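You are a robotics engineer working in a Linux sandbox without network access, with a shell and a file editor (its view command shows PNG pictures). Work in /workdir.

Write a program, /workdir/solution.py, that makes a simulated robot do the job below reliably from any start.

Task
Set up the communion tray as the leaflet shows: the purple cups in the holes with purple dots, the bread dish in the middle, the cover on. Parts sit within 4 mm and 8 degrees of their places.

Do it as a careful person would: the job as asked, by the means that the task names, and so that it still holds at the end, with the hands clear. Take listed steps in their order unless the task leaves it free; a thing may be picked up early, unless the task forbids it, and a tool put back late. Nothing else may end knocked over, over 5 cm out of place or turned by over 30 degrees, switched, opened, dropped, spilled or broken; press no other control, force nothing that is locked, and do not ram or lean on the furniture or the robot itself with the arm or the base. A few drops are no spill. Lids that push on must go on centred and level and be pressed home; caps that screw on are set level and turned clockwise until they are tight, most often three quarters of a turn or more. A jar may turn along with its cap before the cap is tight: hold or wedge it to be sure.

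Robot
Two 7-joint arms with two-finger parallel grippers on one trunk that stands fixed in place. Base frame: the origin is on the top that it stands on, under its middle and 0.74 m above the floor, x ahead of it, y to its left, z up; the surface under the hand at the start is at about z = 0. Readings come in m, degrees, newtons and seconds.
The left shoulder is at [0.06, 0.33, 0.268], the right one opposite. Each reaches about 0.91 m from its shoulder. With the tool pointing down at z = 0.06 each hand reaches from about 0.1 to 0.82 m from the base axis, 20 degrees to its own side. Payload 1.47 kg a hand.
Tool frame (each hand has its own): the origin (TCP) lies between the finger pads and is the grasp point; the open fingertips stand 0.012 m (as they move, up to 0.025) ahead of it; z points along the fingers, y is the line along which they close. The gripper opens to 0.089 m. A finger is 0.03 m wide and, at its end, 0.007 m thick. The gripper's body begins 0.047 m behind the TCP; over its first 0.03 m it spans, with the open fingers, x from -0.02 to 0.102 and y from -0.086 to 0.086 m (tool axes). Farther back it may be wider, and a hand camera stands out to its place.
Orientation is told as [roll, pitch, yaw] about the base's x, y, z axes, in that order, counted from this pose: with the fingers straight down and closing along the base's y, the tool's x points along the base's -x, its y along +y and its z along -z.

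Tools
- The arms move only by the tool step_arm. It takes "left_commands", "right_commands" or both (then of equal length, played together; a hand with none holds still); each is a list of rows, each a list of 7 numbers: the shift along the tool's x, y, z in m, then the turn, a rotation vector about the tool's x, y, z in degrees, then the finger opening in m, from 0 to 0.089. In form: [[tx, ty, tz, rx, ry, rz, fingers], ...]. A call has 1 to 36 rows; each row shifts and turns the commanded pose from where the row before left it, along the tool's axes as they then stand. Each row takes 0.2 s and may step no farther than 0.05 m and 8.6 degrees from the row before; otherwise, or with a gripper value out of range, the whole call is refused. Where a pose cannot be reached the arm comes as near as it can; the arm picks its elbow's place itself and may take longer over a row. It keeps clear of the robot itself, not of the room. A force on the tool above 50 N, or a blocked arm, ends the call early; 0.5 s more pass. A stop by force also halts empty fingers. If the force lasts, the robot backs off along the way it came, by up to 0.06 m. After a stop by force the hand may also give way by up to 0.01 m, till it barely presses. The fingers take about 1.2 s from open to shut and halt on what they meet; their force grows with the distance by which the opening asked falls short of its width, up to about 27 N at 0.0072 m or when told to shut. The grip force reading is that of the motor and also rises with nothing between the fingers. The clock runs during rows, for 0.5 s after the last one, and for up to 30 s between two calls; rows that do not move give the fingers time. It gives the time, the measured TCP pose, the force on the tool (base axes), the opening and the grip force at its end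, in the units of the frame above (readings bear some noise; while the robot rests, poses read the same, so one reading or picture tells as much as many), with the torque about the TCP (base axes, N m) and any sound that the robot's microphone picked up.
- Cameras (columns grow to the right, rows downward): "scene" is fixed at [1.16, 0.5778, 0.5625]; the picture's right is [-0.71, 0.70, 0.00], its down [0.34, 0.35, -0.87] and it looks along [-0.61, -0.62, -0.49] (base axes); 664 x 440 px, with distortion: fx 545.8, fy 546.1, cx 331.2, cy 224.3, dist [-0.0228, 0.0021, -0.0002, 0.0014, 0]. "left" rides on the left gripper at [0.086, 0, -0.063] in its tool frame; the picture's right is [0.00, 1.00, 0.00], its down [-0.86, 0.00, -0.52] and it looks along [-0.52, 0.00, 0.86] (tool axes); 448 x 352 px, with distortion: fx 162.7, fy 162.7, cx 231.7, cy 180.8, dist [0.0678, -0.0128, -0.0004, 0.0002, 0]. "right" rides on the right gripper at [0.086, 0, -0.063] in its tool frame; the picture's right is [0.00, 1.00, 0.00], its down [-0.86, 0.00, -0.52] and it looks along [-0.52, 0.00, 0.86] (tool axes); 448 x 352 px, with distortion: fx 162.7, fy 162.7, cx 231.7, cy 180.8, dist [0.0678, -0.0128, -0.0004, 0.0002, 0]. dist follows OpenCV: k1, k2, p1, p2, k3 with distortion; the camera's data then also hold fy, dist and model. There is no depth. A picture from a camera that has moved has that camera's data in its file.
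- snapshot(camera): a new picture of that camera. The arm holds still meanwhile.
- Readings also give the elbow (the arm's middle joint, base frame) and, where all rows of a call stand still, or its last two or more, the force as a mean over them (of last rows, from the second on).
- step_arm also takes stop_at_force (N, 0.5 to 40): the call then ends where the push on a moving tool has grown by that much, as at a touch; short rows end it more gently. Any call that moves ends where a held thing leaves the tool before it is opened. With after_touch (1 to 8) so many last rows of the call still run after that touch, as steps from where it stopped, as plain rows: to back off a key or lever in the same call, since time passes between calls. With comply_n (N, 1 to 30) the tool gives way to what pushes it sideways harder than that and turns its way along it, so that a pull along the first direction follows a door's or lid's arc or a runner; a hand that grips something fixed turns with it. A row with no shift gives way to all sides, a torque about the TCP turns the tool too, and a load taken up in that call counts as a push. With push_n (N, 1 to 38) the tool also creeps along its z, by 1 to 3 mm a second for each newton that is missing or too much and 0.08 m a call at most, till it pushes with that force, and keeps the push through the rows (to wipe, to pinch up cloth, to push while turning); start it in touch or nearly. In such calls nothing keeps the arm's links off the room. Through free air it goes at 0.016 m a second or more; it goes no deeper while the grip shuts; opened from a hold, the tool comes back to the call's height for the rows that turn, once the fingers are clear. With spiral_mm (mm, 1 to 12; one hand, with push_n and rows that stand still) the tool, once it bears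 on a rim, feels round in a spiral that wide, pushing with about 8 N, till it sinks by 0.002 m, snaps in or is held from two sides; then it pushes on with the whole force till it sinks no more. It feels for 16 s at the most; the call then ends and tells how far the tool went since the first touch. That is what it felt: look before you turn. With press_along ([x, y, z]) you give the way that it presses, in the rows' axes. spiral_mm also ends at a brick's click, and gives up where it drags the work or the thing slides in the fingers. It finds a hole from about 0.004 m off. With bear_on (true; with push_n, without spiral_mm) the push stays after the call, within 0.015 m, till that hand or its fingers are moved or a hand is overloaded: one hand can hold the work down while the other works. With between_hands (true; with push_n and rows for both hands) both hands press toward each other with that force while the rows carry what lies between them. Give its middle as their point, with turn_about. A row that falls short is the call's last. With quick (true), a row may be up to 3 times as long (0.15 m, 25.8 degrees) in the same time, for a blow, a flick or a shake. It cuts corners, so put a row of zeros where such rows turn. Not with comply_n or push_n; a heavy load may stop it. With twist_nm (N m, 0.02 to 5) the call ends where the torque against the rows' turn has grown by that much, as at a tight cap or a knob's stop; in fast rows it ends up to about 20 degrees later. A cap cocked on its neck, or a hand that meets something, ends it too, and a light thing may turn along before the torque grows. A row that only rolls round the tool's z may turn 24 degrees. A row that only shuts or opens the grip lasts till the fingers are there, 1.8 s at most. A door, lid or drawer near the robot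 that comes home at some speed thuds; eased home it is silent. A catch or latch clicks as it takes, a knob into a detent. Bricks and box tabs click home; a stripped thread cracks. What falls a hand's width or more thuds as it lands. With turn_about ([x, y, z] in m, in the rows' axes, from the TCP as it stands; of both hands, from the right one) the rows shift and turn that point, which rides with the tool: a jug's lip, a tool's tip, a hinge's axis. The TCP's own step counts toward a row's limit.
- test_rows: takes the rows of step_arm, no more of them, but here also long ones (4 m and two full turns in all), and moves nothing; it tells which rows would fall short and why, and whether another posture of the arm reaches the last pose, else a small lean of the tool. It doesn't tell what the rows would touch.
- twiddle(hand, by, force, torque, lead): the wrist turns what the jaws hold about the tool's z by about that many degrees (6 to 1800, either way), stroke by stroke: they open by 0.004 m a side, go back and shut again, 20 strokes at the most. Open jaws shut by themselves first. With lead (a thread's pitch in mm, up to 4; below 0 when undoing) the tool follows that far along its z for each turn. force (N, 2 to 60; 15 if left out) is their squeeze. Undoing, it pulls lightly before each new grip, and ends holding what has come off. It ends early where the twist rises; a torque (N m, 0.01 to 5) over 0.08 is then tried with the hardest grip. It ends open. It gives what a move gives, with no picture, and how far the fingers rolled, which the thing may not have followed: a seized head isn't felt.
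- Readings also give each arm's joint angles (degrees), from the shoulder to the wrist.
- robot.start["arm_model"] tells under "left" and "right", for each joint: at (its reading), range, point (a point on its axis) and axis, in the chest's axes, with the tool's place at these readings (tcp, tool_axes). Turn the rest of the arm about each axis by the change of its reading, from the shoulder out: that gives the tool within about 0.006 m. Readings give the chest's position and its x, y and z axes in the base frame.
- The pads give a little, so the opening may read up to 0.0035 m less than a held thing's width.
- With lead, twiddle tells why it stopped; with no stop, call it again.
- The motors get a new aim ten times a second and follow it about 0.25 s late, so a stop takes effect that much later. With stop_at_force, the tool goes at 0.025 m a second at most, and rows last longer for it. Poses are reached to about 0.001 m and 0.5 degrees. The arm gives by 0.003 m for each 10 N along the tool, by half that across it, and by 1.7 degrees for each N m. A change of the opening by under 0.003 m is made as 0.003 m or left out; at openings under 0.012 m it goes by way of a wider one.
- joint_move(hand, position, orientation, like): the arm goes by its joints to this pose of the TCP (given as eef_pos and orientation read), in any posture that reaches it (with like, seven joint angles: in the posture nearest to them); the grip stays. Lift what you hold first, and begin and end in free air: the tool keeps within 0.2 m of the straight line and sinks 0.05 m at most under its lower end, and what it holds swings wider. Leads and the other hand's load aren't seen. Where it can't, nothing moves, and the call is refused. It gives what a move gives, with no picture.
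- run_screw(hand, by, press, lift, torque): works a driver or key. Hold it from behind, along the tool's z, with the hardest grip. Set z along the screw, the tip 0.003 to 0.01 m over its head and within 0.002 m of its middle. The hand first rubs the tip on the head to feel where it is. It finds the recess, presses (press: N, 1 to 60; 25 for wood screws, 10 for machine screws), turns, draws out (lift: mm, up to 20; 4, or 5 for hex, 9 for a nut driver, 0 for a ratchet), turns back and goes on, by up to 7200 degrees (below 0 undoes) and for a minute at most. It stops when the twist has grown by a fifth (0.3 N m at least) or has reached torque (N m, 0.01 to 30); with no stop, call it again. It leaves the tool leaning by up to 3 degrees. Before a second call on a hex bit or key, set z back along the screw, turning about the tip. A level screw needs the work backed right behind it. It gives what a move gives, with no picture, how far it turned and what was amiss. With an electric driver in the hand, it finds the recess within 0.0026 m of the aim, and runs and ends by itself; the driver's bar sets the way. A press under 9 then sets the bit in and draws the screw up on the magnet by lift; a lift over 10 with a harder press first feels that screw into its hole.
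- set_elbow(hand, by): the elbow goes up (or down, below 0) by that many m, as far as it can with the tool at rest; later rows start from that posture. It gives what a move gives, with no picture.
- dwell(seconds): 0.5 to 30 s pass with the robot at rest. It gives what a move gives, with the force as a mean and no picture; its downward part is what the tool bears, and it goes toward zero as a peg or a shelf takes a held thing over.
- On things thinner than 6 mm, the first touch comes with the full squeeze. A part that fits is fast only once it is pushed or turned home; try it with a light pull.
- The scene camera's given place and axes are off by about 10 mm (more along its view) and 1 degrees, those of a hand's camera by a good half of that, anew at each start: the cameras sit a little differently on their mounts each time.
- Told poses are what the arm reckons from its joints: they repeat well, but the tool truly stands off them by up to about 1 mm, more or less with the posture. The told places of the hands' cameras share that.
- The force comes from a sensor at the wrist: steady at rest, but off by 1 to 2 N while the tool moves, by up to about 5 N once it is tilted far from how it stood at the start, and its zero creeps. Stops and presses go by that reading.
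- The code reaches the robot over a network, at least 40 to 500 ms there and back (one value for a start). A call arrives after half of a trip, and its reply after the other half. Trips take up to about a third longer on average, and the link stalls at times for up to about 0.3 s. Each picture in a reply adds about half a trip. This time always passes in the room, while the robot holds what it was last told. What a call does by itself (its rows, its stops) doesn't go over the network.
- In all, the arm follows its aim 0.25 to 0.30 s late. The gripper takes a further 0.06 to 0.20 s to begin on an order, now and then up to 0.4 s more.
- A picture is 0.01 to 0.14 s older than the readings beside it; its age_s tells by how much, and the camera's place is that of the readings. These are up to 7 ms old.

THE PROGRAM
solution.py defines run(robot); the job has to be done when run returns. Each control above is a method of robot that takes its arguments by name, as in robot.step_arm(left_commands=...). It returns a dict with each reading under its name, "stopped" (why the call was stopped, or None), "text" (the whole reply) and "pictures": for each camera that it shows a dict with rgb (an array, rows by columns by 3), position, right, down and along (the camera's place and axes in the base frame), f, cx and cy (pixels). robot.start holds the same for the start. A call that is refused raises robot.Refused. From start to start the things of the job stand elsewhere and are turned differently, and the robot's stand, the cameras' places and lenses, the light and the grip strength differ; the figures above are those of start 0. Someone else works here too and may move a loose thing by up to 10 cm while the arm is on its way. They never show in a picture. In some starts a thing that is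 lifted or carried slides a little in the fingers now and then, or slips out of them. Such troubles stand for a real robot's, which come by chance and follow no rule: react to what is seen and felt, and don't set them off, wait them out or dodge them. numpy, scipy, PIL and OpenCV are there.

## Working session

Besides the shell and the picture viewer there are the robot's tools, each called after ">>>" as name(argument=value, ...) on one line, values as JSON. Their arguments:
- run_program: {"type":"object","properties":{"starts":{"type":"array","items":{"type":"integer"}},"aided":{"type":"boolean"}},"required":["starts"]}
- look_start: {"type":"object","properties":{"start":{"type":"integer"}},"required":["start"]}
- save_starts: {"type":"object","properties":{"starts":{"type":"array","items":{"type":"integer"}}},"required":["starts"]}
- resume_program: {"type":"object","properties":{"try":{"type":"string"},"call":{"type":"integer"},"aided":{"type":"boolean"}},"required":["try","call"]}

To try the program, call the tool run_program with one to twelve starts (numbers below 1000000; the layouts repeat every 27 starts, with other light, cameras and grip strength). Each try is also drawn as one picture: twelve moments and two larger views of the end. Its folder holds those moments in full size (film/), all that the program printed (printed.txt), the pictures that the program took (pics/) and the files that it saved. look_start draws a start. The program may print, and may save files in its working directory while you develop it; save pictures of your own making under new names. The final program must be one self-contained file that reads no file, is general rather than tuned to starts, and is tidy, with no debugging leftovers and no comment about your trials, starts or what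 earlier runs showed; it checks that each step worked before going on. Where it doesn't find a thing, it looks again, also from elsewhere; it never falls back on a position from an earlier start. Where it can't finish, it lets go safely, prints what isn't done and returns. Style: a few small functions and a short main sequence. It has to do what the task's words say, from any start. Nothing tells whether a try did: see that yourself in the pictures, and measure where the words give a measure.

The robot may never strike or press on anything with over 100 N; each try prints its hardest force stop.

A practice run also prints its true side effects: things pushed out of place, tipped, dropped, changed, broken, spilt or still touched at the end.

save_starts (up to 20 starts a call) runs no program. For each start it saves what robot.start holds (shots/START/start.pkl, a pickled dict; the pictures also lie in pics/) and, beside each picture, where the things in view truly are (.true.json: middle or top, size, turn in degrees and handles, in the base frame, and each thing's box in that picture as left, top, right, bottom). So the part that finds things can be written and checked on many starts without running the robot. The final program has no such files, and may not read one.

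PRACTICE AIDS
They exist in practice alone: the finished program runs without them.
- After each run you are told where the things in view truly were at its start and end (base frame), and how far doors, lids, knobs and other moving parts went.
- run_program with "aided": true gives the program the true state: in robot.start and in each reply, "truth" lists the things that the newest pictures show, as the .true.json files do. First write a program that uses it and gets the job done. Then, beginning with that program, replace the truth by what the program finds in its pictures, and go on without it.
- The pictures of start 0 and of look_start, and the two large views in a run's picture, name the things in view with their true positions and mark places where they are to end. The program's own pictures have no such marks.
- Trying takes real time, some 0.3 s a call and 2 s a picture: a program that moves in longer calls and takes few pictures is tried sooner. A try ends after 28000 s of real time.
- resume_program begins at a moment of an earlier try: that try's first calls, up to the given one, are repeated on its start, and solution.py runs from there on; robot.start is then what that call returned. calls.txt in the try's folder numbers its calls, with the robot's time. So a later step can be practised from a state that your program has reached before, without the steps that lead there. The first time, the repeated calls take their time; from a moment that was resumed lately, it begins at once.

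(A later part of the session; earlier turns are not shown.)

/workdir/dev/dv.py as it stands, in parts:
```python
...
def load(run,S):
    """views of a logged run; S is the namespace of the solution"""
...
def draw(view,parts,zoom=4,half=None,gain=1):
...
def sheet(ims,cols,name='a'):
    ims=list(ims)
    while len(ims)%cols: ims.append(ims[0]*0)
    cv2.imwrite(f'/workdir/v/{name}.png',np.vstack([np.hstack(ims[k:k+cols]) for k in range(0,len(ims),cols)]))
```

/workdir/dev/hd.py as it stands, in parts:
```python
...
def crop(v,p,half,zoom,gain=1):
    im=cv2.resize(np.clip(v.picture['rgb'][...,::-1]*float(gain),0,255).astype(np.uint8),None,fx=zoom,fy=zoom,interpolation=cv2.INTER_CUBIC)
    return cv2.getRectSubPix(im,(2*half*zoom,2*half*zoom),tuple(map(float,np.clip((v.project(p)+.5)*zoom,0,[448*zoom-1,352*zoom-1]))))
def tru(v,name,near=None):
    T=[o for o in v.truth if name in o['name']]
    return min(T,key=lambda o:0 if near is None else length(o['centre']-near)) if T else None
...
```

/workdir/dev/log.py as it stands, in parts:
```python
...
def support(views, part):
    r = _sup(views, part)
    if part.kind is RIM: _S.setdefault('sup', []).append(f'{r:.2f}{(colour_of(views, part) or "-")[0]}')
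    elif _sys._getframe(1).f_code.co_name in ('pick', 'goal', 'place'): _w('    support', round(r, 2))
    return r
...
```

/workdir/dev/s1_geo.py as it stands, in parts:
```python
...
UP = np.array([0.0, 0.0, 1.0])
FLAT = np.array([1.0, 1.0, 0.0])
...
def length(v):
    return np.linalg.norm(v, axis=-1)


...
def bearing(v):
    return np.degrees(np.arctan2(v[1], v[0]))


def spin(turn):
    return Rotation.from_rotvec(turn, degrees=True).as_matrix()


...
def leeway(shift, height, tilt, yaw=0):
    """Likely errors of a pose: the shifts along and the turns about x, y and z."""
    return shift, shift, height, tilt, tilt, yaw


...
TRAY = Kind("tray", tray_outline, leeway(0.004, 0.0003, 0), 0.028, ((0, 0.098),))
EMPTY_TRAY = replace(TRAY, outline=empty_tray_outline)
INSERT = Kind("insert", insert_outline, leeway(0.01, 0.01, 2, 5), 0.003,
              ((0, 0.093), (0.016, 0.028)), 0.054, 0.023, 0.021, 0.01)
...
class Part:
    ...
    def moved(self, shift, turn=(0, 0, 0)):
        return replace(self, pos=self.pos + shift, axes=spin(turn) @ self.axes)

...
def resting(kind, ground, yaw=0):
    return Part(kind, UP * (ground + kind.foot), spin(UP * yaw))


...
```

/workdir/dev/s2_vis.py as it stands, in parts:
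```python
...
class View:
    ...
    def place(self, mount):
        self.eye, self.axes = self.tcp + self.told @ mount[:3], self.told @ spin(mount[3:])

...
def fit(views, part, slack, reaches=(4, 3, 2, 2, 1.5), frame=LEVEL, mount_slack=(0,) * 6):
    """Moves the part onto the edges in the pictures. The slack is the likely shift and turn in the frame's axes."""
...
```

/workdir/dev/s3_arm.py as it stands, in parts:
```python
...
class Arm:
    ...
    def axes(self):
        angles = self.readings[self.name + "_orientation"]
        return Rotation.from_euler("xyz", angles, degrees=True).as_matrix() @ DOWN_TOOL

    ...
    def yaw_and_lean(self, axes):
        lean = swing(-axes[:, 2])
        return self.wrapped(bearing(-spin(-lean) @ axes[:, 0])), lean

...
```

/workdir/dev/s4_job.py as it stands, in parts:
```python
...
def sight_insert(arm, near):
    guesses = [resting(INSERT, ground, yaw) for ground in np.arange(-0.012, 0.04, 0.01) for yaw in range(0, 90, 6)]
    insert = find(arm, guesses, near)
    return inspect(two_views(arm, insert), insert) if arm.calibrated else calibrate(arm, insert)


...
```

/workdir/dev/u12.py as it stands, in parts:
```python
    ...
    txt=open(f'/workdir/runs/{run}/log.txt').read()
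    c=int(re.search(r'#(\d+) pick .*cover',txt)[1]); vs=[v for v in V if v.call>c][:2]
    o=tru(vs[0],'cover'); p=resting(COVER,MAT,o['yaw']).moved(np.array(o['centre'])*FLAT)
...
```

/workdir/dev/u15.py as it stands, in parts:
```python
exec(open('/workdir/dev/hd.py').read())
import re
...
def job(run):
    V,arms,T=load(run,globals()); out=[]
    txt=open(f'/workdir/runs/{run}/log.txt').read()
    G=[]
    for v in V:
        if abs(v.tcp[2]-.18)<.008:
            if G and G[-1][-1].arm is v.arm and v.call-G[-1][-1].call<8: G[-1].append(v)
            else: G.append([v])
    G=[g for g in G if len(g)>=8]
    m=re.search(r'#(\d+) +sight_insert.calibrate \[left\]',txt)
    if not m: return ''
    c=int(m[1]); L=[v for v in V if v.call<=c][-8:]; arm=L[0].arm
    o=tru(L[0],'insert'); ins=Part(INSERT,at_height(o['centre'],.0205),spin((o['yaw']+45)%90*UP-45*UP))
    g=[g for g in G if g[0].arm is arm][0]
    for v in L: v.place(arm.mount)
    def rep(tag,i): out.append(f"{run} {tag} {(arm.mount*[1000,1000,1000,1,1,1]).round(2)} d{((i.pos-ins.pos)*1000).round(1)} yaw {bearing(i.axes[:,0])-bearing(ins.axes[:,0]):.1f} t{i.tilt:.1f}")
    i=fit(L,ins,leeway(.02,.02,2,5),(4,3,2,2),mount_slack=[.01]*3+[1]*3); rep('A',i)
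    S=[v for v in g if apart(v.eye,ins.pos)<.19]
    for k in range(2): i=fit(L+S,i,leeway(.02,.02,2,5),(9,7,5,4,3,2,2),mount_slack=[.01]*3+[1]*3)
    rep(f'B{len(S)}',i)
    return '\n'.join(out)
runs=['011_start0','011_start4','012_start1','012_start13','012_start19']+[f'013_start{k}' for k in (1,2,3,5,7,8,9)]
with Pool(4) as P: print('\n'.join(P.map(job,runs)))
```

```bash
cd /workdir; cat > dev/u16.py <<'E'
exec(open('/workdir/dev/hd.py').read())
import re
from multiprocessing import Pool
def job(run):
    V,arms,T=load(run,globals()); out=[]
    txt=open(f'/workdir/runs/{run}/log.txt').read()
    m=re.search(r'#(\d+) +sight_insert.calibrate \[right\]',txt)
    if not m: return ''
    c=int(m[1]); L=[v for v in V if v.call<=c][-8:]; arm=L[0].arm; after=[v for v in V if v.call>c]
    c2=int(re.search(r'#(\d+) pick',txt)[1]); TV=[v for v in V if v.call<=c2][-2:]
    arm.mount=np.r_[(TV[0].eye-TV[0].tcp)@TV[0].told, Rotation.from_matrix(TV[0].told.T@TV[0].axes).as_rotvec(degrees=True)]
    o=tru(L[0],'insert'); ins=Part(INSERT,np.array(o['centre'])-.0065*UP,spin(o['yaw']*UP))
    t=[o for o in TV[0].truth if o['name'].endswith('tray')][0]; tray=resting(EMPTY_TRAY,0).moved(np.array(t['centre'])*FLAT)
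    for v in L: v.place(arm.mount)
    def rep(tag,i):
        for v in TV: v.place(arm.mount)
        tt=fit(TV,tray,tray.kind.slack); t2=fit(TV,replace(tray,kind=TRAY),tray.kind.slack)
        out.append(f"{run} {tag} {(arm.mount*[1000,1000,1000,1,1,1]).round(2)} d{((i.pos-ins.pos)*1000).round(1)} yaw {(bearing(i.axes[:,0])-bearing(ins.axes[:,0])+45)%90-45:.1f} t{i.tilt:.1f} tray {((tt.pos-tray.pos)*1000).round(1)} {((t2.pos-tray.pos)*1000).round(1)}")
    i=fit(L,ins,leeway(.02,.02,2,5),(4,3,2,2),mount_slack=[.01]*3+[1]*3); rep('A',i)
    S=[v for v in after if v.call>c2][:2]+[v for v in V if v.call<=c][-9:-8]
    for k in range(2): i=fit(L+S,i,leeway(.02,.02,2,5),(9,7,5,4,3,2,2),mount_slack=[.01]*3+[1]*3)
    rep(f'B{len(S)}',i)
    return '\n'.join(out)
runs=['011_start0','011_start4','012_start1','012_start13','012_start19']+[f'013_start{k}' for k in (1,2,3,5,7,8,9)]
with Pool(2) as P: print('\n'.join(P.map(job,runs)))
E
python3 dev/u16.py
```

```text
011_start0 A [  -4.86  -39.56 -107.73   -0.2    -0.29   -0.16] d[-0.6 -0.2  0.9] yaw 0.0 t0.2 tray [-0.1 -0.7  0.1] [ 0.2 -0.7  0. ]
011_start0 B3 [  -4.57  -39.34 -107.77   -0.15   -0.44    0.05] d[-0.6 -0.2  0.9] yaw -0.2 t0.1 tray [ 0.  -0.6  0.2] [ 0.3 -0.6  0. ]
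011_start4 A [ -1.46 -48.05 -85.23   0.94   0.74   0.03] d[ 0.9 -0.   0.5] yaw 0.4 t0.3 tray [ 1.6  0.1 -0.2] [ 1.7  0.2 -0.2]
011_start4 B3 [ -1.29 -48.39 -85.25   0.85   0.61   0.29] d[ 1.  -0.   0.4] yaw 0.1 t0.2 tray [ 1.5  0.1 -0.2] [ 1.7  0.1 -0.3]
012_start1 A [  5.47 -35.3  -97.84  -0.67  -0.22   0.37] d[-0.2  0.1  1.2] yaw -0.3 t0.1 tray [-0.4 -0.3  0.1] [-0.2 -0.3 -0. ]
012_start1 B3 [  5.25 -35.52 -97.97  -0.72  -0.15   0.34] d[-0.2  0.1  1.3] yaw -0.2 t0.1 tray [-0.4 -0.3  0.1] [-0.2 -0.3 -0. ]
012_start13 A [  2.78 -40.59 -93.75   0.2   -0.05  -0.15] d[-0.8  0.4  0.5] yaw -0.5 t0.3 tray [-0.6 -0.4 -0.7] [-0.5 -0.4 -0.8]
012_start13 B3 [  1.92 -40.4  -93.72   0.25   0.19  -0.15] d[-0.7  0.4  0.5] yaw -0.4 t0.1 tray [-0.6 -0.6 -0.7] [-0.5 -0.5 -0.8]
012_start19 A [  -2.1   -37.33 -107.16   -0.82   -0.11   -0.01] d[-0.8  0.6  0.3] yaw 0.6 t0.3 tray [-1.2  0.5 -0.2] [-0.9  0.6 -0.1]
012_start19 B3 [  -2.01  -36.82 -107.18   -0.7    -0.2     0.24] d[-0.8  0.6  0.4] yaw 0.3 t0.2 tray [-1.   0.5 -0.1] [-0.9  0.5 -0.2]
013_start1 A [  4.5  -35.13 -98.48  -0.7    0.24  -0.22] d[-0.2  0.   2.2] yaw 0.4 t0.1 tray [-0.3 -0.2  0.6] [ 0.  -0.2  0.4]
013_start1 B3 [  5.12 -35.91 -98.63  -0.9   -0.     0.01] d[-0.2  0.   1.9] yaw 0.1 t0.3 tray [-0.3 -0.2  0.6] [ 0.  -0.2  0.3]
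013_start2 A [ -4.94 -50.81 -91.84   0.6    0.73   0.19] d[-0.  -0.8  0.1] yaw 0.5 t0.0 tray [ 0.3 -0.3 -0.8] [ 0.3 -0.5 -0.6]
013_start2 B3 [ -5.07 -50.68 -91.9    0.62   0.74   0.28] d[-0.  -0.8  0.1] yaw 0.4 t0.0 tray [ 0.3 -0.3 -0.8] [ 0.3 -0.5 -0.6]
013_start3 A [  -4.66  -48.81 -103.4     0.03    1.32   -0.79] d[-0.2 -0.2  1. ] yaw 0.8 t0.1 tray [-0.2 -1.2 -0.4] [-0.  -1.2 -0.4]
013_start3 B3 [  -3.32  -49.11 -103.45   -0.04    0.76    0.02] d[-0.2 -0.3  1. ] yaw -0.2 t0.2 tray [ 0.1 -0.9 -0.3] [ 0.3 -0.9 -0.4]
013_start5 A [  -4.61  -39.24 -103.38   -0.19    0.44   -0.44] d[-0.1  0.   0.1] yaw 0.4 t0.1 tray [-0.2 -0.  -0.7] [-0.1 -0.1 -0.7]
013_start5 B3 [  -4.6   -39.31 -103.62   -0.22    0.33   -0.09] d[-0.1  0.1  0.2] yaw 0.1 t0.2 tray [-0.1 -0.1 -0.5] [ 0.  -0.2 -0.6]
013_start7 A [  1.52 -37.61 -94.36   0.02   0.54   1.21] d[-0.1  0.  -0.1] yaw -0.2 t0.1 tray [-0.  -0.3 -0.6] [ 0.1 -0.  -0.5]
013_start7 B3 [  0.68 -36.59 -94.48   0.25   0.79   1.16] d[-0.1  0.1  0.2] yaw -0.0 t0.1 tray [ 0.1 -0.5 -0.5] [ 0.2 -0.4 -0.4]
013_start8 A [  2.76 -38.9  -97.63  -0.11  -0.34  -0.38] d[-0.4 -0.2  0. ] yaw -0.0 t0.2 tray [-0.5 -1.1 -0.7] [-0.3 -1.1 -0.6]
013_start8 B3 [  2.59 -39.09 -97.76  -0.17  -0.32  -0.34] d[-0.4 -0.2 -0. ] yaw -0.0 t0.1 tray [-0.5 -1.1 -0.6] [-0.3 -1.1 -0.6]
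013_start9 A [  0.75 -41.53 -91.57   0.23  -0.56   1.02] d[0.2 0.1 1. ] yaw -0.8 t0.1 tray [ 0.4 -0.7 -0.1] [ 0.7 -0.9 -0.1]
013_start9 B3 [  0.04 -41.5  -91.6    0.23  -0.21   0.5 ] d[0.2 0.1 1. ] yaw -0.1 t0.0 tray [ 0.1 -0.7 -0.2] [ 0.3 -0.8 -0.3]
```

```bash
cd /workdir; head -40 runs/013_start1/log.txt | cut -c1-170; for r in runs/01[123]_start*; do echo $r $(grep -m1 "inspect.ranked.*tray" $r/log.txt | sed 's/.*-> //'); done
```

```text
  12.2 #6   find.ranked [] -> [[0.909 < insert [ 0.4709 -0.2934  0.0054] t0 b0 d[ 7.8  4.6 -1.6] t0 y90.0>]]
  29.5 #23   joint_move [7.2, -7.0, -23.2, 139.9, 22.4, 50.5, -110.8]
  35.3 #31   sight_insert.calibrate [right] -> < insert [ 0.4628 -0.298   0.0092] t0 b0 d[-0.2  0.   2.2] t0 y90.0>
  38.0 #34   find.ranked [] -> [[0.747 < tray [ 0.5265 -0.0103  0.0137] t0 b0 d[-2.5  0.7 -0.3] t0 y99.0>]]
  41.0 #40   inspect.ranked [] -> [[0.795 < tray [ 0.5263 -0.0107  0.0131] t0 b0 d[-2.7  0.3 -0.9] t0 y99.0>]]
  41.0 #40 pick [ right < insert [ 0.4628 -0.298   0.0092] t0 b0 d[-0.2  0.   2.2] t0 y90.0>]
  45.8 #46   inspect.ranked [] -> [[0.903 < insert [ 0.4628 -0.298   0.0086] t0 b0 d[-0.2  0.1  1.6] t0 y90.0>]]
  45.8 #46   pick.best_grasp [right] -> [0.103 [ 0.4629 -0.2978  0.0331] M]
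  48.6 #50   pick.fit [[v42 v45 v49]] -> < insert [ 0.4629 -0.2981  0.0087] t0 b0 d[-0.1 -0.   1.7] t0 y90.0>
  48.6 #50     support 0.9
  48.6 #50     support 0.9
  52.1 #52   feel False [-0.2 -0.1  0.3] z 0.0335
  53.9 #53   grip 0.048 0.0539 22.3 [-0.7, 0.2, 0.3]
  53.9 #53 place [ right  180]
  58.4 #58    prior  d[ 0.3 -0.2  2.1] t0 y90.0
  58.4 #58   place.fit [[v57] M] -> < insert [ 0.5263 -0.0113  0.0482] t0 b0 d[ 0.3 -0.3  2.2] t0 y90.0>
  62.2 #61   feel True [ 0.6 -0.  13.8] z 0.05
  63.1 #64    prior  d[-1.8 -1.  -0.3] t1 y90.0
  63.1 #64   place.fit [[v63] M] -> < insert [ 0.5242 -0.0109  0.0468] t1 b0 d[-1.6 -0.9 -0.2] t1 y90.0>
  66.6 #67   feel True [-0.4  0.2 17. ] z 0.0532
  67.6 #70    prior  d[-0.7 -0.3  3.3] t3 y89.0
  67.6 #70   place.fit [[v69] M] -> < insert [ 0.5267 -0.0113  0.0454] t2 b-0 d[-0.5 -0.3  1.4] t3 y89.0>
  71.2 #73   feel True [ 0.3 -0.4 16.7] z 0.0548
  72.3 #76    prior  d[-0.1  0.2  1.7] t6 y89.0
  72.3 #76   place.fit [[v75] M] -> < insert [ 0.5245 -0.0109  0.0444] t3 b-0 d[-1.1  0.1 -1.6] t6 y89.0>
  76.0 #79   feel True [ 0.6 -0.1 15.7] z 0.057
  77.0 #82    prior  d[-0.7 -1.3 -1.8] t3 y90.0
  77.0 #82   place.fit [[v81] M] -> < insert [ 0.5261 -0.0113  0.0484] t2 b-0 d[-0.6 -1.2 -0.6] t3 y90.0>
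  80.8 #85   feel True [-0.3  0.7 17.7] z 0.0578
  80.8 #85 MISHAP the insert does not go into its place
  80.8 #85 recover []
  88.0 #89   feel True [ 0.1  0.1 10.6] z 0.0361
  90.3 #90   grip 0.067 0.0664 0.0 [0.0, 0.1, 0.2]
  92.7 #94   find.ranked [] -> [[0.909 < insert [ 0.4623 -0.2982  0.0084] t0 b1 d[-0.6 -0.2  1.4] t0 y90.0>]]
  96.2 #100   inspect.ranked [] -> [[0.908 < insert [ 0.4634 -0.2979  0.0088] t0 b1 d[0.4 0.2 1.8] t0 y90.0>]]
  99.3 #103   find.ranked [] -> [[0.757 < tray [ 0.526  -0.0102  0.0136] t0 b0 d[-2.   0.8 -0.4] t0 y99.0>]]
 103.8 #109   inspect.ranked [] -> [[0.793 < tray [ 0.5264 -0.0119  0.0134] t0 b0 d[-1.6 -0.9 -0.6] t0 y99.0>]]
 103.8 #109 pick [ right < insert [ 0.4634 -0.2979  0.0088] t0 b1 d[0.4 0.2 1.8] t0 y90.0>]
 109.8 #115   inspect.ranked [] -> [[0.910 < insert [ 0.4632 -0.2978  0.0088] t0 b1 d[0.2 0.3 1.8] t0 y90.0>]]
 109.8 #115   pick.best_grasp [right] -> [0.101 [ 0.4632 -0.2976  0.0333] M]
runs/011_start0 [[0.891 < tray [ 0.5215 -0.0257 0.0109] t0 b0 d[ 1.5 -0.7 -3.1] t0 y172.0>]]
runs/011_start4 [[0.866 < tray [ 0.5147 -0.0278 0.0137] t0 b0 d[ 1.7 0.2 -0.3] t0 y81.0>]]
runs/012_start0 [[0.898 < tray [ 0.5212 -0.0258 0.0107] t0 b0 d[ 1.2 -0.8 -3.3] t0 y172.0>]]
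runs/012_start1 [[0.862 < tray [ 0.5282 -0.0091 0.0106] t0 b0 d[-0.8 1.9 -3.4] t0 y99.0>]]
runs/012_start13 [[0.863 < tray [ 0.4677 -0.01 0.0092] t0 b0 d[ 0.7 -1. -4.8] t0 y90.0>]]
runs/012_start19 [[0.878 < tray [ 0.5463 -0.0314 0.0095] t0 b0 d[ 0.3 0.6 -4.5] t0 y79.0>]]
runs/013_start1 [[0.795 < tray [ 0.5263 -0.0107 0.0131] t0 b0 d[-2.7 0.3 -0.9] t0 y99.0>]]
runs/013_start2 [[0.837 < tray [ 0.5192 -0.0284 0.0131] t0 b0 d[ 0.2 -0.4 -0.9] t0 y104.0>]]
runs/013_start3 [[0.819 < tray [ 0.4568 -0.0782 0.0137] t0 b0 d[-0.2 -1.2 -0.3] t0 y166.0>]]
runs/013_start5 [[0.850 < tray [ 0.5208 -0.054 0.0132] t0 b0 d[-0.2 -0. -0.8] t0 y85.0>]]
runs/013_start6
runs/013_start7 [[0.853 < tray [ 0.539 -0.0393 0.0132] t0 b0 d[-0. -0.3 -0.8] t0 y3.0>]]
runs/013_start8 [[0.862 < tray [ 0.4435 -0.0181 0.0132] t0 b0 d[-0.5 -1.1 -0.8] t0 y90.0>]]
runs/013_start9 [[0.868 < tray [ 0.4494 -0.0778 0.0139] t0 b0 d[ 0.4 -0.8 -0.1] t0 y84.0>]]
```

```bash
cd /workdir; cat > dev/u17.py <<'E'
exec(open('/workdir/dev/hd.py').read())
V,arms,T=load('013_start1',globals())
TV=[v for v in V if v.call<=40][-2:]
t=[o for o in TV[0].truth if o['name'].endswith('tray')][0]; tray=resting(EMPTY_TRAY,0).moved(np.array(t['centre'])*FLAT); print(t)
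for dx in np.arange(-4,4.1,1):
    p=tray.moved(np.array([dx/1000,0,0])); q=fit(TV,p,p.kind.slack); r=fit(TV,replace(p,kind=TRAY),p.kind.slack)
    print(dx, round(support(TV,p),3), ((q.pos-tray.pos)*1000).round(1), round(support(TV,q),3), ((r.pos-tray.pos)*1000).round(1), round(support(TV,r),3))
sheet([draw(TV[0],[tray],4,115),crop(TV[0],tray.pos-.012*UP,115,4)],2)
E
python3 dev/u17.py
```

```text
{'name': 'communion tray', 'centre': [0.529, -0.011, 0.014], 'size': [0.195, 0.195, 0.028], 'yaw': 99.0, 'tilt': 0, 'foot_top_z': [0.0, 0.028]}
-4.0 0.685 [-2.8 -0.4 -0.9] 0.788 [-3.2 -0.8 -0.9] 0.844
-3.0 0.766 [-2.8 -0.3 -0.8] 0.789 [-3.2 -0.5 -0.9] 0.847
-2.0 0.786 [-0.3 -0.3  0.6] 0.868 [-2.3  1.5 -0.5] 0.821
-1.0 0.83 [-0.3 -0.2  0.5] 0.867 [ 0.  -0.2  0.4] 0.872
0.0 0.859 [-0.3 -0.2  0.6] 0.867 [ 0.  -0.2  0.4] 0.872
1.0 0.795 [-0.3 -0.2  0.5] 0.867 [ 0.1 -0.2  0.3] 0.872
2.0 0.73 [-0.3 -0.2  0.6] 0.868 [ 0.1 -0.2  0.3] 0.872
3.0 0.698 [-0.3 -0.2  0.6] 0.868 [ 0.1 -0.2  0.3] 0.872
4.0 0.667 [ 2.  -0.1 -0.3] 0.737 [ 3.8  0.  -0.1] 0.753
```

View /workdir/v/a.png

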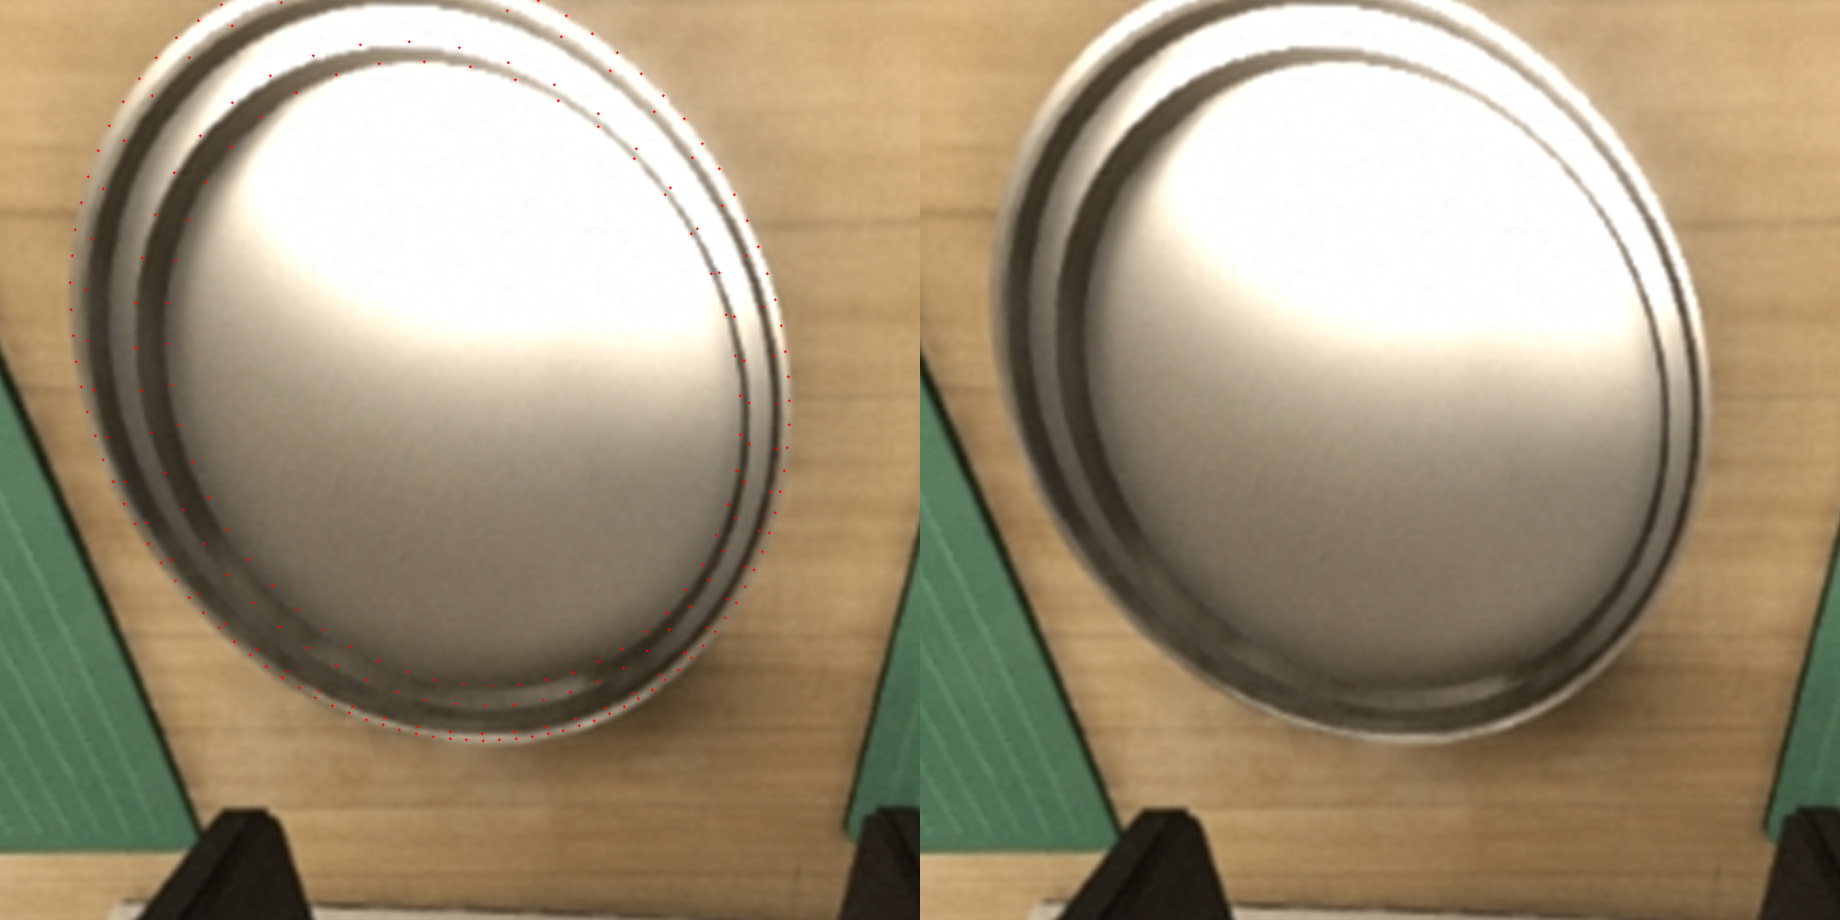

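```bash
cd /workdir; cat > dev/u18.py <<'E'
exec(open('/workdir/dev/hd.py').read())
for f in sorted(glob.glob('/workdir/runs/01[34]_start*/log.pkl')):
    L=pickle.load(open(f,'rb')); st=dict(L[0][2]); D=[]
    arms=[Arm(None,st,n) for n in('left','right')]
    for name,k,out in L:
        if name in('step_arm','joint_move','start'):
            st.update({a:b for a,b in out.items() if a!='pictures'})
            for a in arms:
                j=st[a.name+'_joint angles']; az=-a.side*bearing(a.pos-a.shoulder); y,l=a.yaw_and_lean(a.axes)
                D.append((a.side*y-(j[6]-az+180),length(l),st[a.name+'_elbow'][2],a.side*st[a.name+'_elbow'][1],st[a.name+'_elbow'][0]))
    D=np.array(D); print(f.split('/')[-2],D[:,0].min().round(),D[:,0].max().round(),'first',D[:2,0].round(),'elbow min z',D[D[:,2].argmin(),2:],'min y',D[D[:,3].argmin(),2:])
import pickle
for f in sorted(glob.glob('/workdir/shots/*/start.pkl'),key=lambda f:int(f.split('/')[-2])):
    s=pickle.load(open(f,'rb')); print(f.split('/')[-2],[ (np.round(s[h+'_eef_pos'],2).tolist(),round(s[h+'_joint angles'][6])) for h in('left','right')])
E
python3 dev/u18.py
```

```text
013_start1 -29.0 104.0 first [-19. -19.] elbow min z [0.44   0.2662 0.2949] min y [0.4471 0.159  0.2249]
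013_start2 -21.0 56.0 first [-18. -10.] elbow min z [0.3649 0.3421 0.3408] min y [0.4901 0.167  0.1741]
013_start3 -26.0 40.0 first [-11. -25.] elbow min z [0.3241 0.3491 0.352 ] min y [0.4729 0.193  0.226 ]
013_start5 -27.0 101.0 first [ -4. -17.] elbow min z [0.402  0.3901 0.3192] min y [0.4359 0.1968 0.2668]
013_start6 -360.0 -11.0 first [ -11. -360.] elbow min z [0.3922 0.204  0.2989] min y [0.3922 0.204  0.2989]
013_start7 -24.0 21.0 first [-3. -8.] elbow min z [0.4161 0.2113 0.2891] min y [0.4331 0.1982 0.27  ]
013_start8 -28.0 27.0 first [-12.  -6.] elbow min z [0.4449 0.2669 0.291 ] min y [0.5059 0.2072 0.189 ]
013_start9 -26.0 23.0 first [-13. -17.] elbow min z [0.4332 0.237  0.29  ] min y [0.4772 0.1952 0.2238]
0 [([0.37, 0.14, 0.34], -138), ([0.44, -0.13, 0.26], -149)]
1 [([0.47, 0.28, 0.29], -154), ([0.43, -0.18, 0.3], -139)]
2 [([0.45, 0.25, 0.3], -151), ([0.37, -0.14, 0.31], -138)]
3 [([0.36, 0.15, 0.34], -138), ([0.4, -0.23, 0.28], -138)]
4 [([0.44, 0.15, 0.29], -152), ([0.37, -0.13, 0.34], -139)]
5 [([0.42, 0.19, 0.24], -155), ([0.43, -0.17, 0.3], -140)]
6 [([0.36, 0.15, 0.32], -138), ([0.45, -0.67, 0.25], 138)]
7 [([0.43, 0.18, 0.28], -154), ([0.37, -0.13, 0.34], -139)]
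8 [([0.34, 0.2, 0.35], -143), ([0.37, -0.12, 0.3], -140)]
9 [([0.35, 0.17, 0.35], -138), ([0.43, -0.17, 0.3], -140)]
10 [([0.43, 0.16, 0.25], -153), ([0.43, -0.18, 0.3], -140)]
11 [([0.43, 0.17, 0.27], -154), ([0.42, -0.2, 0.28], -139)]
12 [([0.37, 0.12, 0.34], -138), ([0.43, -0.16, 0.26], -140)]
13 [([0.47, 0.23, 0.24], -149), ([0.43, -0.18, 0.25], -140)]
14 [([0.42, 0.2, 0.25], -155), ([0.43, -0.16, 0.29], -140)]
15 [([0.42, 0.19, 0.28], -155), ([0.45, -0.67, 0.29], 140)]
16 [([0.49, 0.28, 0.26], -156), ([0.43, -0.16, 0.28], -140)]
17 [([0.41, 0.21, 0.29], -142), ([0.37, -0.13, 0.34], -138)]
18 [([0.37, 0.14, 0.32], -138), ([0.46, -0.17, 0.26], -136)]
19 [([0.43, 0.17, 0.28], -153), ([0.37, -0.12, 0.33], -138)]
```

```bash
cd /workdir; ls runs/014_start5; python3 - <<'E'
import json,glob
for k in range(20):
    for f in glob.glob(f'/workdir/shots/{k}/pics/*scene.true.json'):
        d=json.load(open(f)); d=d if isinstance(d,list) else d.get('things',d)
        print(k,[{a:b for a,b in o.items() if a not in('box','name')} for o in d if 'leaf' in o['name']])
E
cat runs/014_start5/printed.txt | tail -20
```

```text
calls.txt
film
film.png
pics
printed.txt
solution.py
0 []
1 []
2 []
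3 []
4 []
5 []
6 []
7 []
8 []
9 []
10 []
11 []
12 []
13 []
14 []
15 []
16 []
17 []
18 []
19 []
[15.1, 45.4, 8.5, 70.5, -7.2, 64.5, -70.3]
0 None [10.2, 43.7, 12.0, 74.5, -1.7, 60.5, -75.1] [0.294, -0.2769, 0.444] [0.4, -0.3, 0.4]
1 None [5.2, 43.3, 15.8, 77.1, 4.1, 57.7, -80.2] [0.295, -0.2941, 0.4471] [0.4, -0.4, 0.3]
2 None [0.5, 43.2, 19.6, 79.7, 9.7, 55.0, -85.6] [0.2971, -0.31, 0.4482] [0.6, 0.0, 0.0]
3 None [-4.3, 44.0, 23.4, 81.1, 15.3, 54.1, -91.0] [0.299, -0.327, 0.4449] [0.2, -0.3, 0.5]
4 None [-9.2, 45.9, 27.4, 81.8, 20.8, 54.0, -96.8] [0.3029, -0.3451, 0.4389] [0.3, -0.5, 0.3]
5 None [-13.7, 47.8, 31.4, 82.8, 26.1, 53.5, -102.3] [0.307, -0.362, 0.431] [0.1, -0.1, 0.5]
6 None [-17.5, 51.0, 34.8, 82.3, 30.2, 55.0, -107.4] [0.3121, -0.3781, 0.4191] [0.6, -0.2, -0.1]
7 None [-20.9, 54.4, 38.0, 81.6, 34.1, 56.7, -111.9] [0.3159, -0.394, 0.4049] [0.4, -0.3, 0.6]
8 stopped in row 1 (right hand): the arm was blocked (upper arm on something outside); the commanded pose is now the measured one [-21.4, 54.6, 38.4, 81.7, 34.5, 56.9, -112.7] [0.3168, -0.395, 0.4041] [0.3, -0.6, 0.4]
None [-21.7, 54.7, 39.2, 81.6, 33.4, 56.7, -112.0]
```

View /workdir/runs/014_start5/film.png

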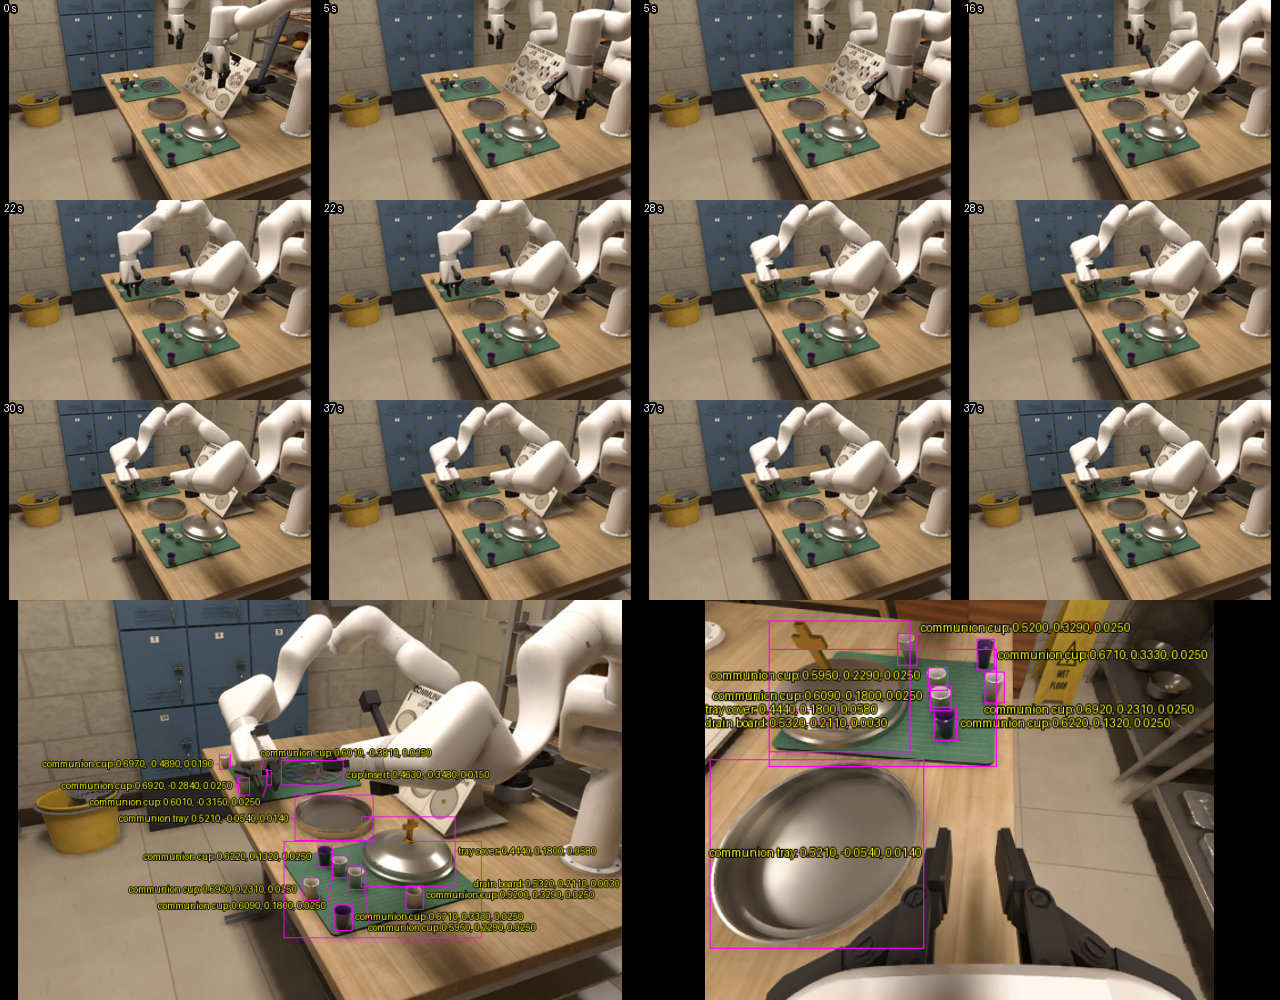

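```bash
cd /workdir; python3 - <<'E'
import pickle,glob,numpy as np
for f in sorted(glob.glob('/workdir/runs/01[123]_start*/log.pkl')):
    L=pickle.load(open(f,'rb'))
    J=[(out[h+'_joint angles'],h,out[h+'_eef_pos'],out[h+'_orientation'],out.get('stopped')) for n,k,out in L if n=='step_arm' for h in('left','right') if h+'_joint angles' in out]
    j=max(J,key=lambda j:j[0][1]); print(f.split('/')[-2],j[:4])
    for j in J:
        if j[4] and 'block' in j[4] and j[1] in j[4]: print('    ',j[:4],j[4][:100])
E
```

```text
011_start0 ([-11.2, 91.1, 52.3, 21.8, 3.7, 108.7, -115.4], 'left', [0.6381, 0.1561, 0.0608], [0.3, 66.2, 55.6])
011_start4 ([19.3, 45.2, -30.1, 86.2, 25.7, 55.7, 44.1], 'right', [0.6831, -0.3666, 0.059], [0.0, -0.2, 117.7])
012_start0 ([-23.2, 74.8, 49.8, 72.7, 22.5, 52.8, -111.7], 'left', [0.6904, 0.0628, 0.0423], [0.3, 65.9, 85.4])
012_start1 ([-53.4, 59.6, 17.6, 76.3, 38.5, 87.0, -136.4], 'right', [0.5727, -0.5268, 0.0426], [0.5, 65.8, -99.6])
012_start13 ([-35.0, 85.3, 65.1, 73.9, -2.0, 54.4, -101.3], 'right', [0.6897, -0.1083, 0.0413], [0.1, 66.1, -84.8])
012_start19 ([-74.7, 67.9, 42.5, 77.2, 14.2, 84.6, -126.5], 'right', [0.5312, -0.5658, 0.0422], [-0.5, 66.3, -100.2])
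013_start1 ([16.6, 44.7, -6.0, 81.0, 4.8, 54.5, 42.0], 'right', [0.6886, -0.1955, 0.0576], [0.2, 0.3, 147.6])
013_start2 ([-5.5, 61.1, 16.3, 74.5, 59.4, 65.8, -128.4], 'right', [0.6798, -0.073, 0.0424], [0.6, 66.0, -84.6])
013_start3 ([-10.7, 71.5, 42.5, 71.7, 28.8, 60.7, -117.1], 'left', [0.6183, -0.0279, 0.0399], [0.4, 66.1, 70.4])
013_start5 ([-19.7, 54.7, 36.0, 80.0, 36.6, 59.3, -113.1], 'right', [0.6806, -0.0961, 0.1161], [-0.2, 59.6, -84.8])
     ([-19.7, 54.7, 36.0, 80.0, 36.6, 59.3, -113.1], 'right', [0.6806, -0.0961, 0.1161], [-0.2, 59.6, -84.8]) stopped in row 9 (right hand): the arm was blocked (upper arm on something outside); the commanded p
013_start6 ([38.1, 68.8, -111.9, 108.3, 62.3, 101.6, 176.1], 'right', [0.4549, -0.5858, 0.2556], [-0.2, -0.9, -73.5])
     ([38.1, 68.8, -111.9, 108.3, 62.3, 101.6, 176.1], 'right', [0.4549, -0.5858, 0.2556], [-0.2, -0.9, -73.5]) stopped in row 11 (right hand): the arm was blocked; the commanded pose is now the measured one
013_start7 ([24.3, 50.3, 15.4, 73.2, -16.1, 58.4, -46.6], 'left', [0.6095, -0.041, 0.0539], [-1.2, -1.4, 90.6])
013_start8 ([14.4, 43.3, 4.0, 84.2, -3.0, 53.0, -8.4], 'left', [0.663, 0.1389, 0.0519], [0.5, -0.3, 152.5])
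013_start9 ([22.2, 46.2, -0.8, 78.1, 1.0, 55.5, 53.4], 'left', [0.6655, 0.0895, 0.0579], [0.3, 0.0, -147.6])
```

```bash
cd /workdir; ls shots/5/pics; cat shots/5/pics/*scene.json | head -40; python3 - <<'E'
import cv2,glob,numpy as np
ims=[cv2.imread(glob.glob(f'/workdir/shots/{k}/pics/*scene.png')[0]) for k in (5,3)]
cv2.imwrite('/workdir/v/a.png',np.hstack([cv2.resize(i[20:300,330:664],None,fx=2.5,fy=2.5) for i in ims]))
E
```

```text
000_left.json
000_left.png
000_left.true.json
000_right.json
000_right.png
000_right.true.json
000_scene.json
000_scene.png
000_scene.true.json
{"position": [1.0107, 1.029, 0.6634], "right": [-0.9283, 0.372, 0.0], "down": [0.1699, 0.424, -0.8896], "along": [-0.3309, -0.8257, -0.4568], "f": 578.2, "cx": 331.2, "cy": 224.3, "fy": 578.5, "dist": [-0.0228, 0.0021, -0.0002, 0.0014, 0], "model": "radial", "age_s": 0.036}
```

View /workdir/v/a.png

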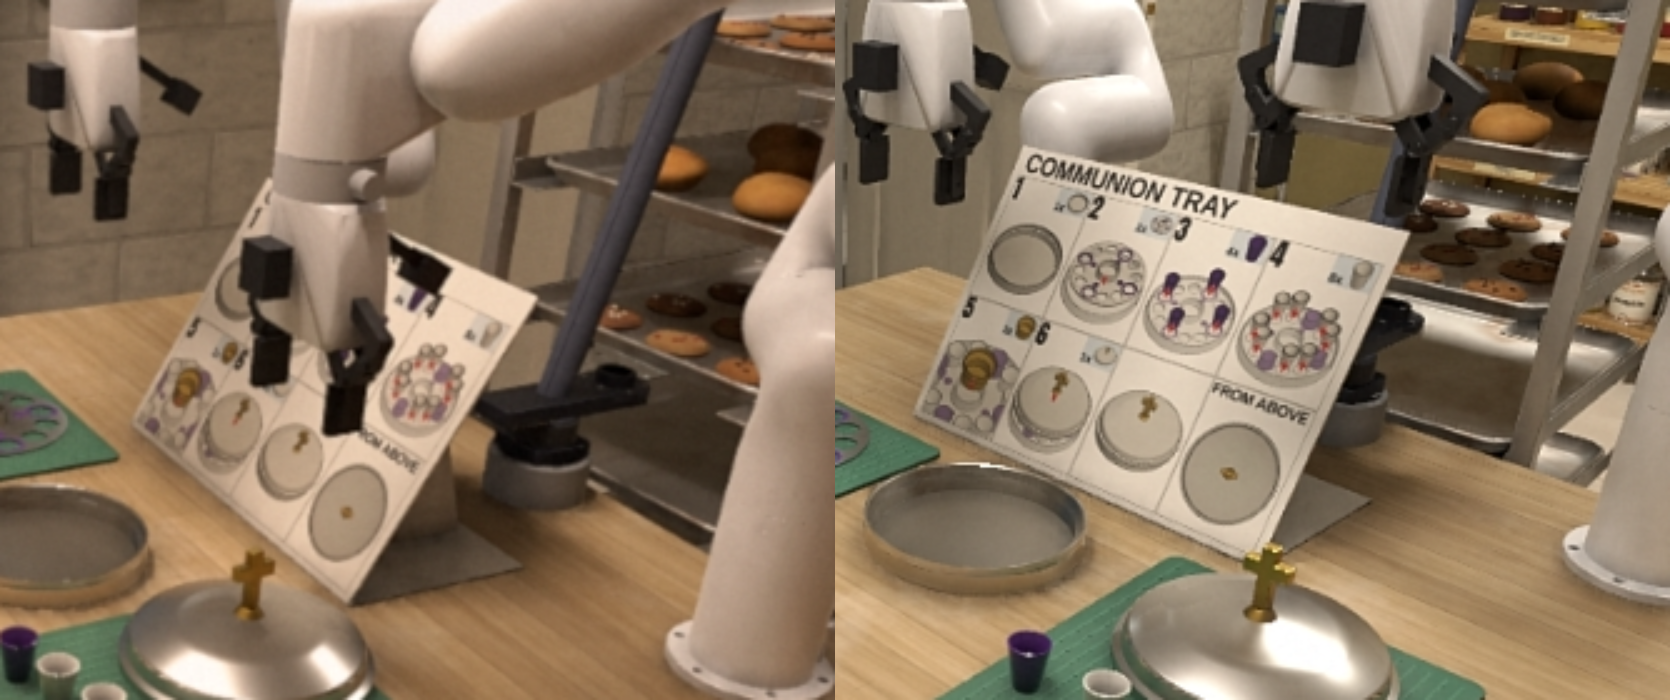

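```bash
cd /workdir; python3 - <<'E'
import json,numpy as np
np.set_printoptions(precision=3,suppress=True)
for k,pts in ((5,[(384,190.8),(470,260.8),(438,92),(544.8,139.2)]),(3,[(362,186),(506,244),(406.4,78.4),(560.4,112.8)])):
    c=json.load(open(f'shots/{k}/pics/000_scene.json')); e=np.array(c['position']); R=np.array([c['right'],c['down'],c['along']]).T
    d=[R@[(u-c['cx'])/c['f'],(v-c['cy'])/c['f'],1] for u,v in pts]
    b=[e-x*e[2]/x[2] for x in d[:2]]; n=b[1]-b[0]
    print(k,b,[e+x*((p-e)@n)/(x@n) for x,p in zip(d[2:],b)])
E
python3 - <<'E'
import pickle
s=pickle.load(open('/workdir/shots/5/start.pkl','rb')); print(s['arm_model']['right'])
E
```

```text
5 [array([ 0.314, -0.307,  0.   ]), array([0.308, 0.111, 0.   ])] [array([ 0.163, -0.309,  0.267]), array([0.154, 0.109, 0.264])]
3 [array([ 0.243, -0.344,  0.   ]), array([0.237, 0.102, 0.   ])] [array([ 0.082, -0.346,  0.272]), array([0.1  , 0.1  , 0.267])]
{'at': [82.19, -25.33, -49.14, 119.92, -19.33, 78.0, -139.89], 'range': [[-175.0, 175.0], [-116.0, 118.0], [-175.0, 175.0], [-3.0, 181.0], [-175.0, 175.0], [-95.0, 178.0], [-175.0, 175.0]], 'point': [[0.06, -0.33, 0.0], [0.06, -0.33, 0.0], [0.043, -0.4542, 0.2649], [0.0865, -0.4288, 0.2796], [0.3709, -0.2228, 0.2798], [0.3709, -0.2228, 0.2798], [0.429, -0.1739, 0.1828]], 'axis': [[0.0, 0.0, 1.0], [-0.9907, 0.1358, 0.0], [-0.0581, -0.4238, 0.9039], [-0.5553, 0.7662, 0.3236], [0.7481, 0.6301, -0.2082], [-0.6443, 0.7648, -0.0002], [-0.0002, -0.0004, -1.0]], 'slides': [False, False, False, False, False, False, False], 'tcp': [0.429, -0.1739, 0.033], 'tool_axes': [[-1.0, 0.0001, 0.0002], [0.0001, 1.0, -0.0004], [-0.0002, -0.0004, -1.0]]}
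```

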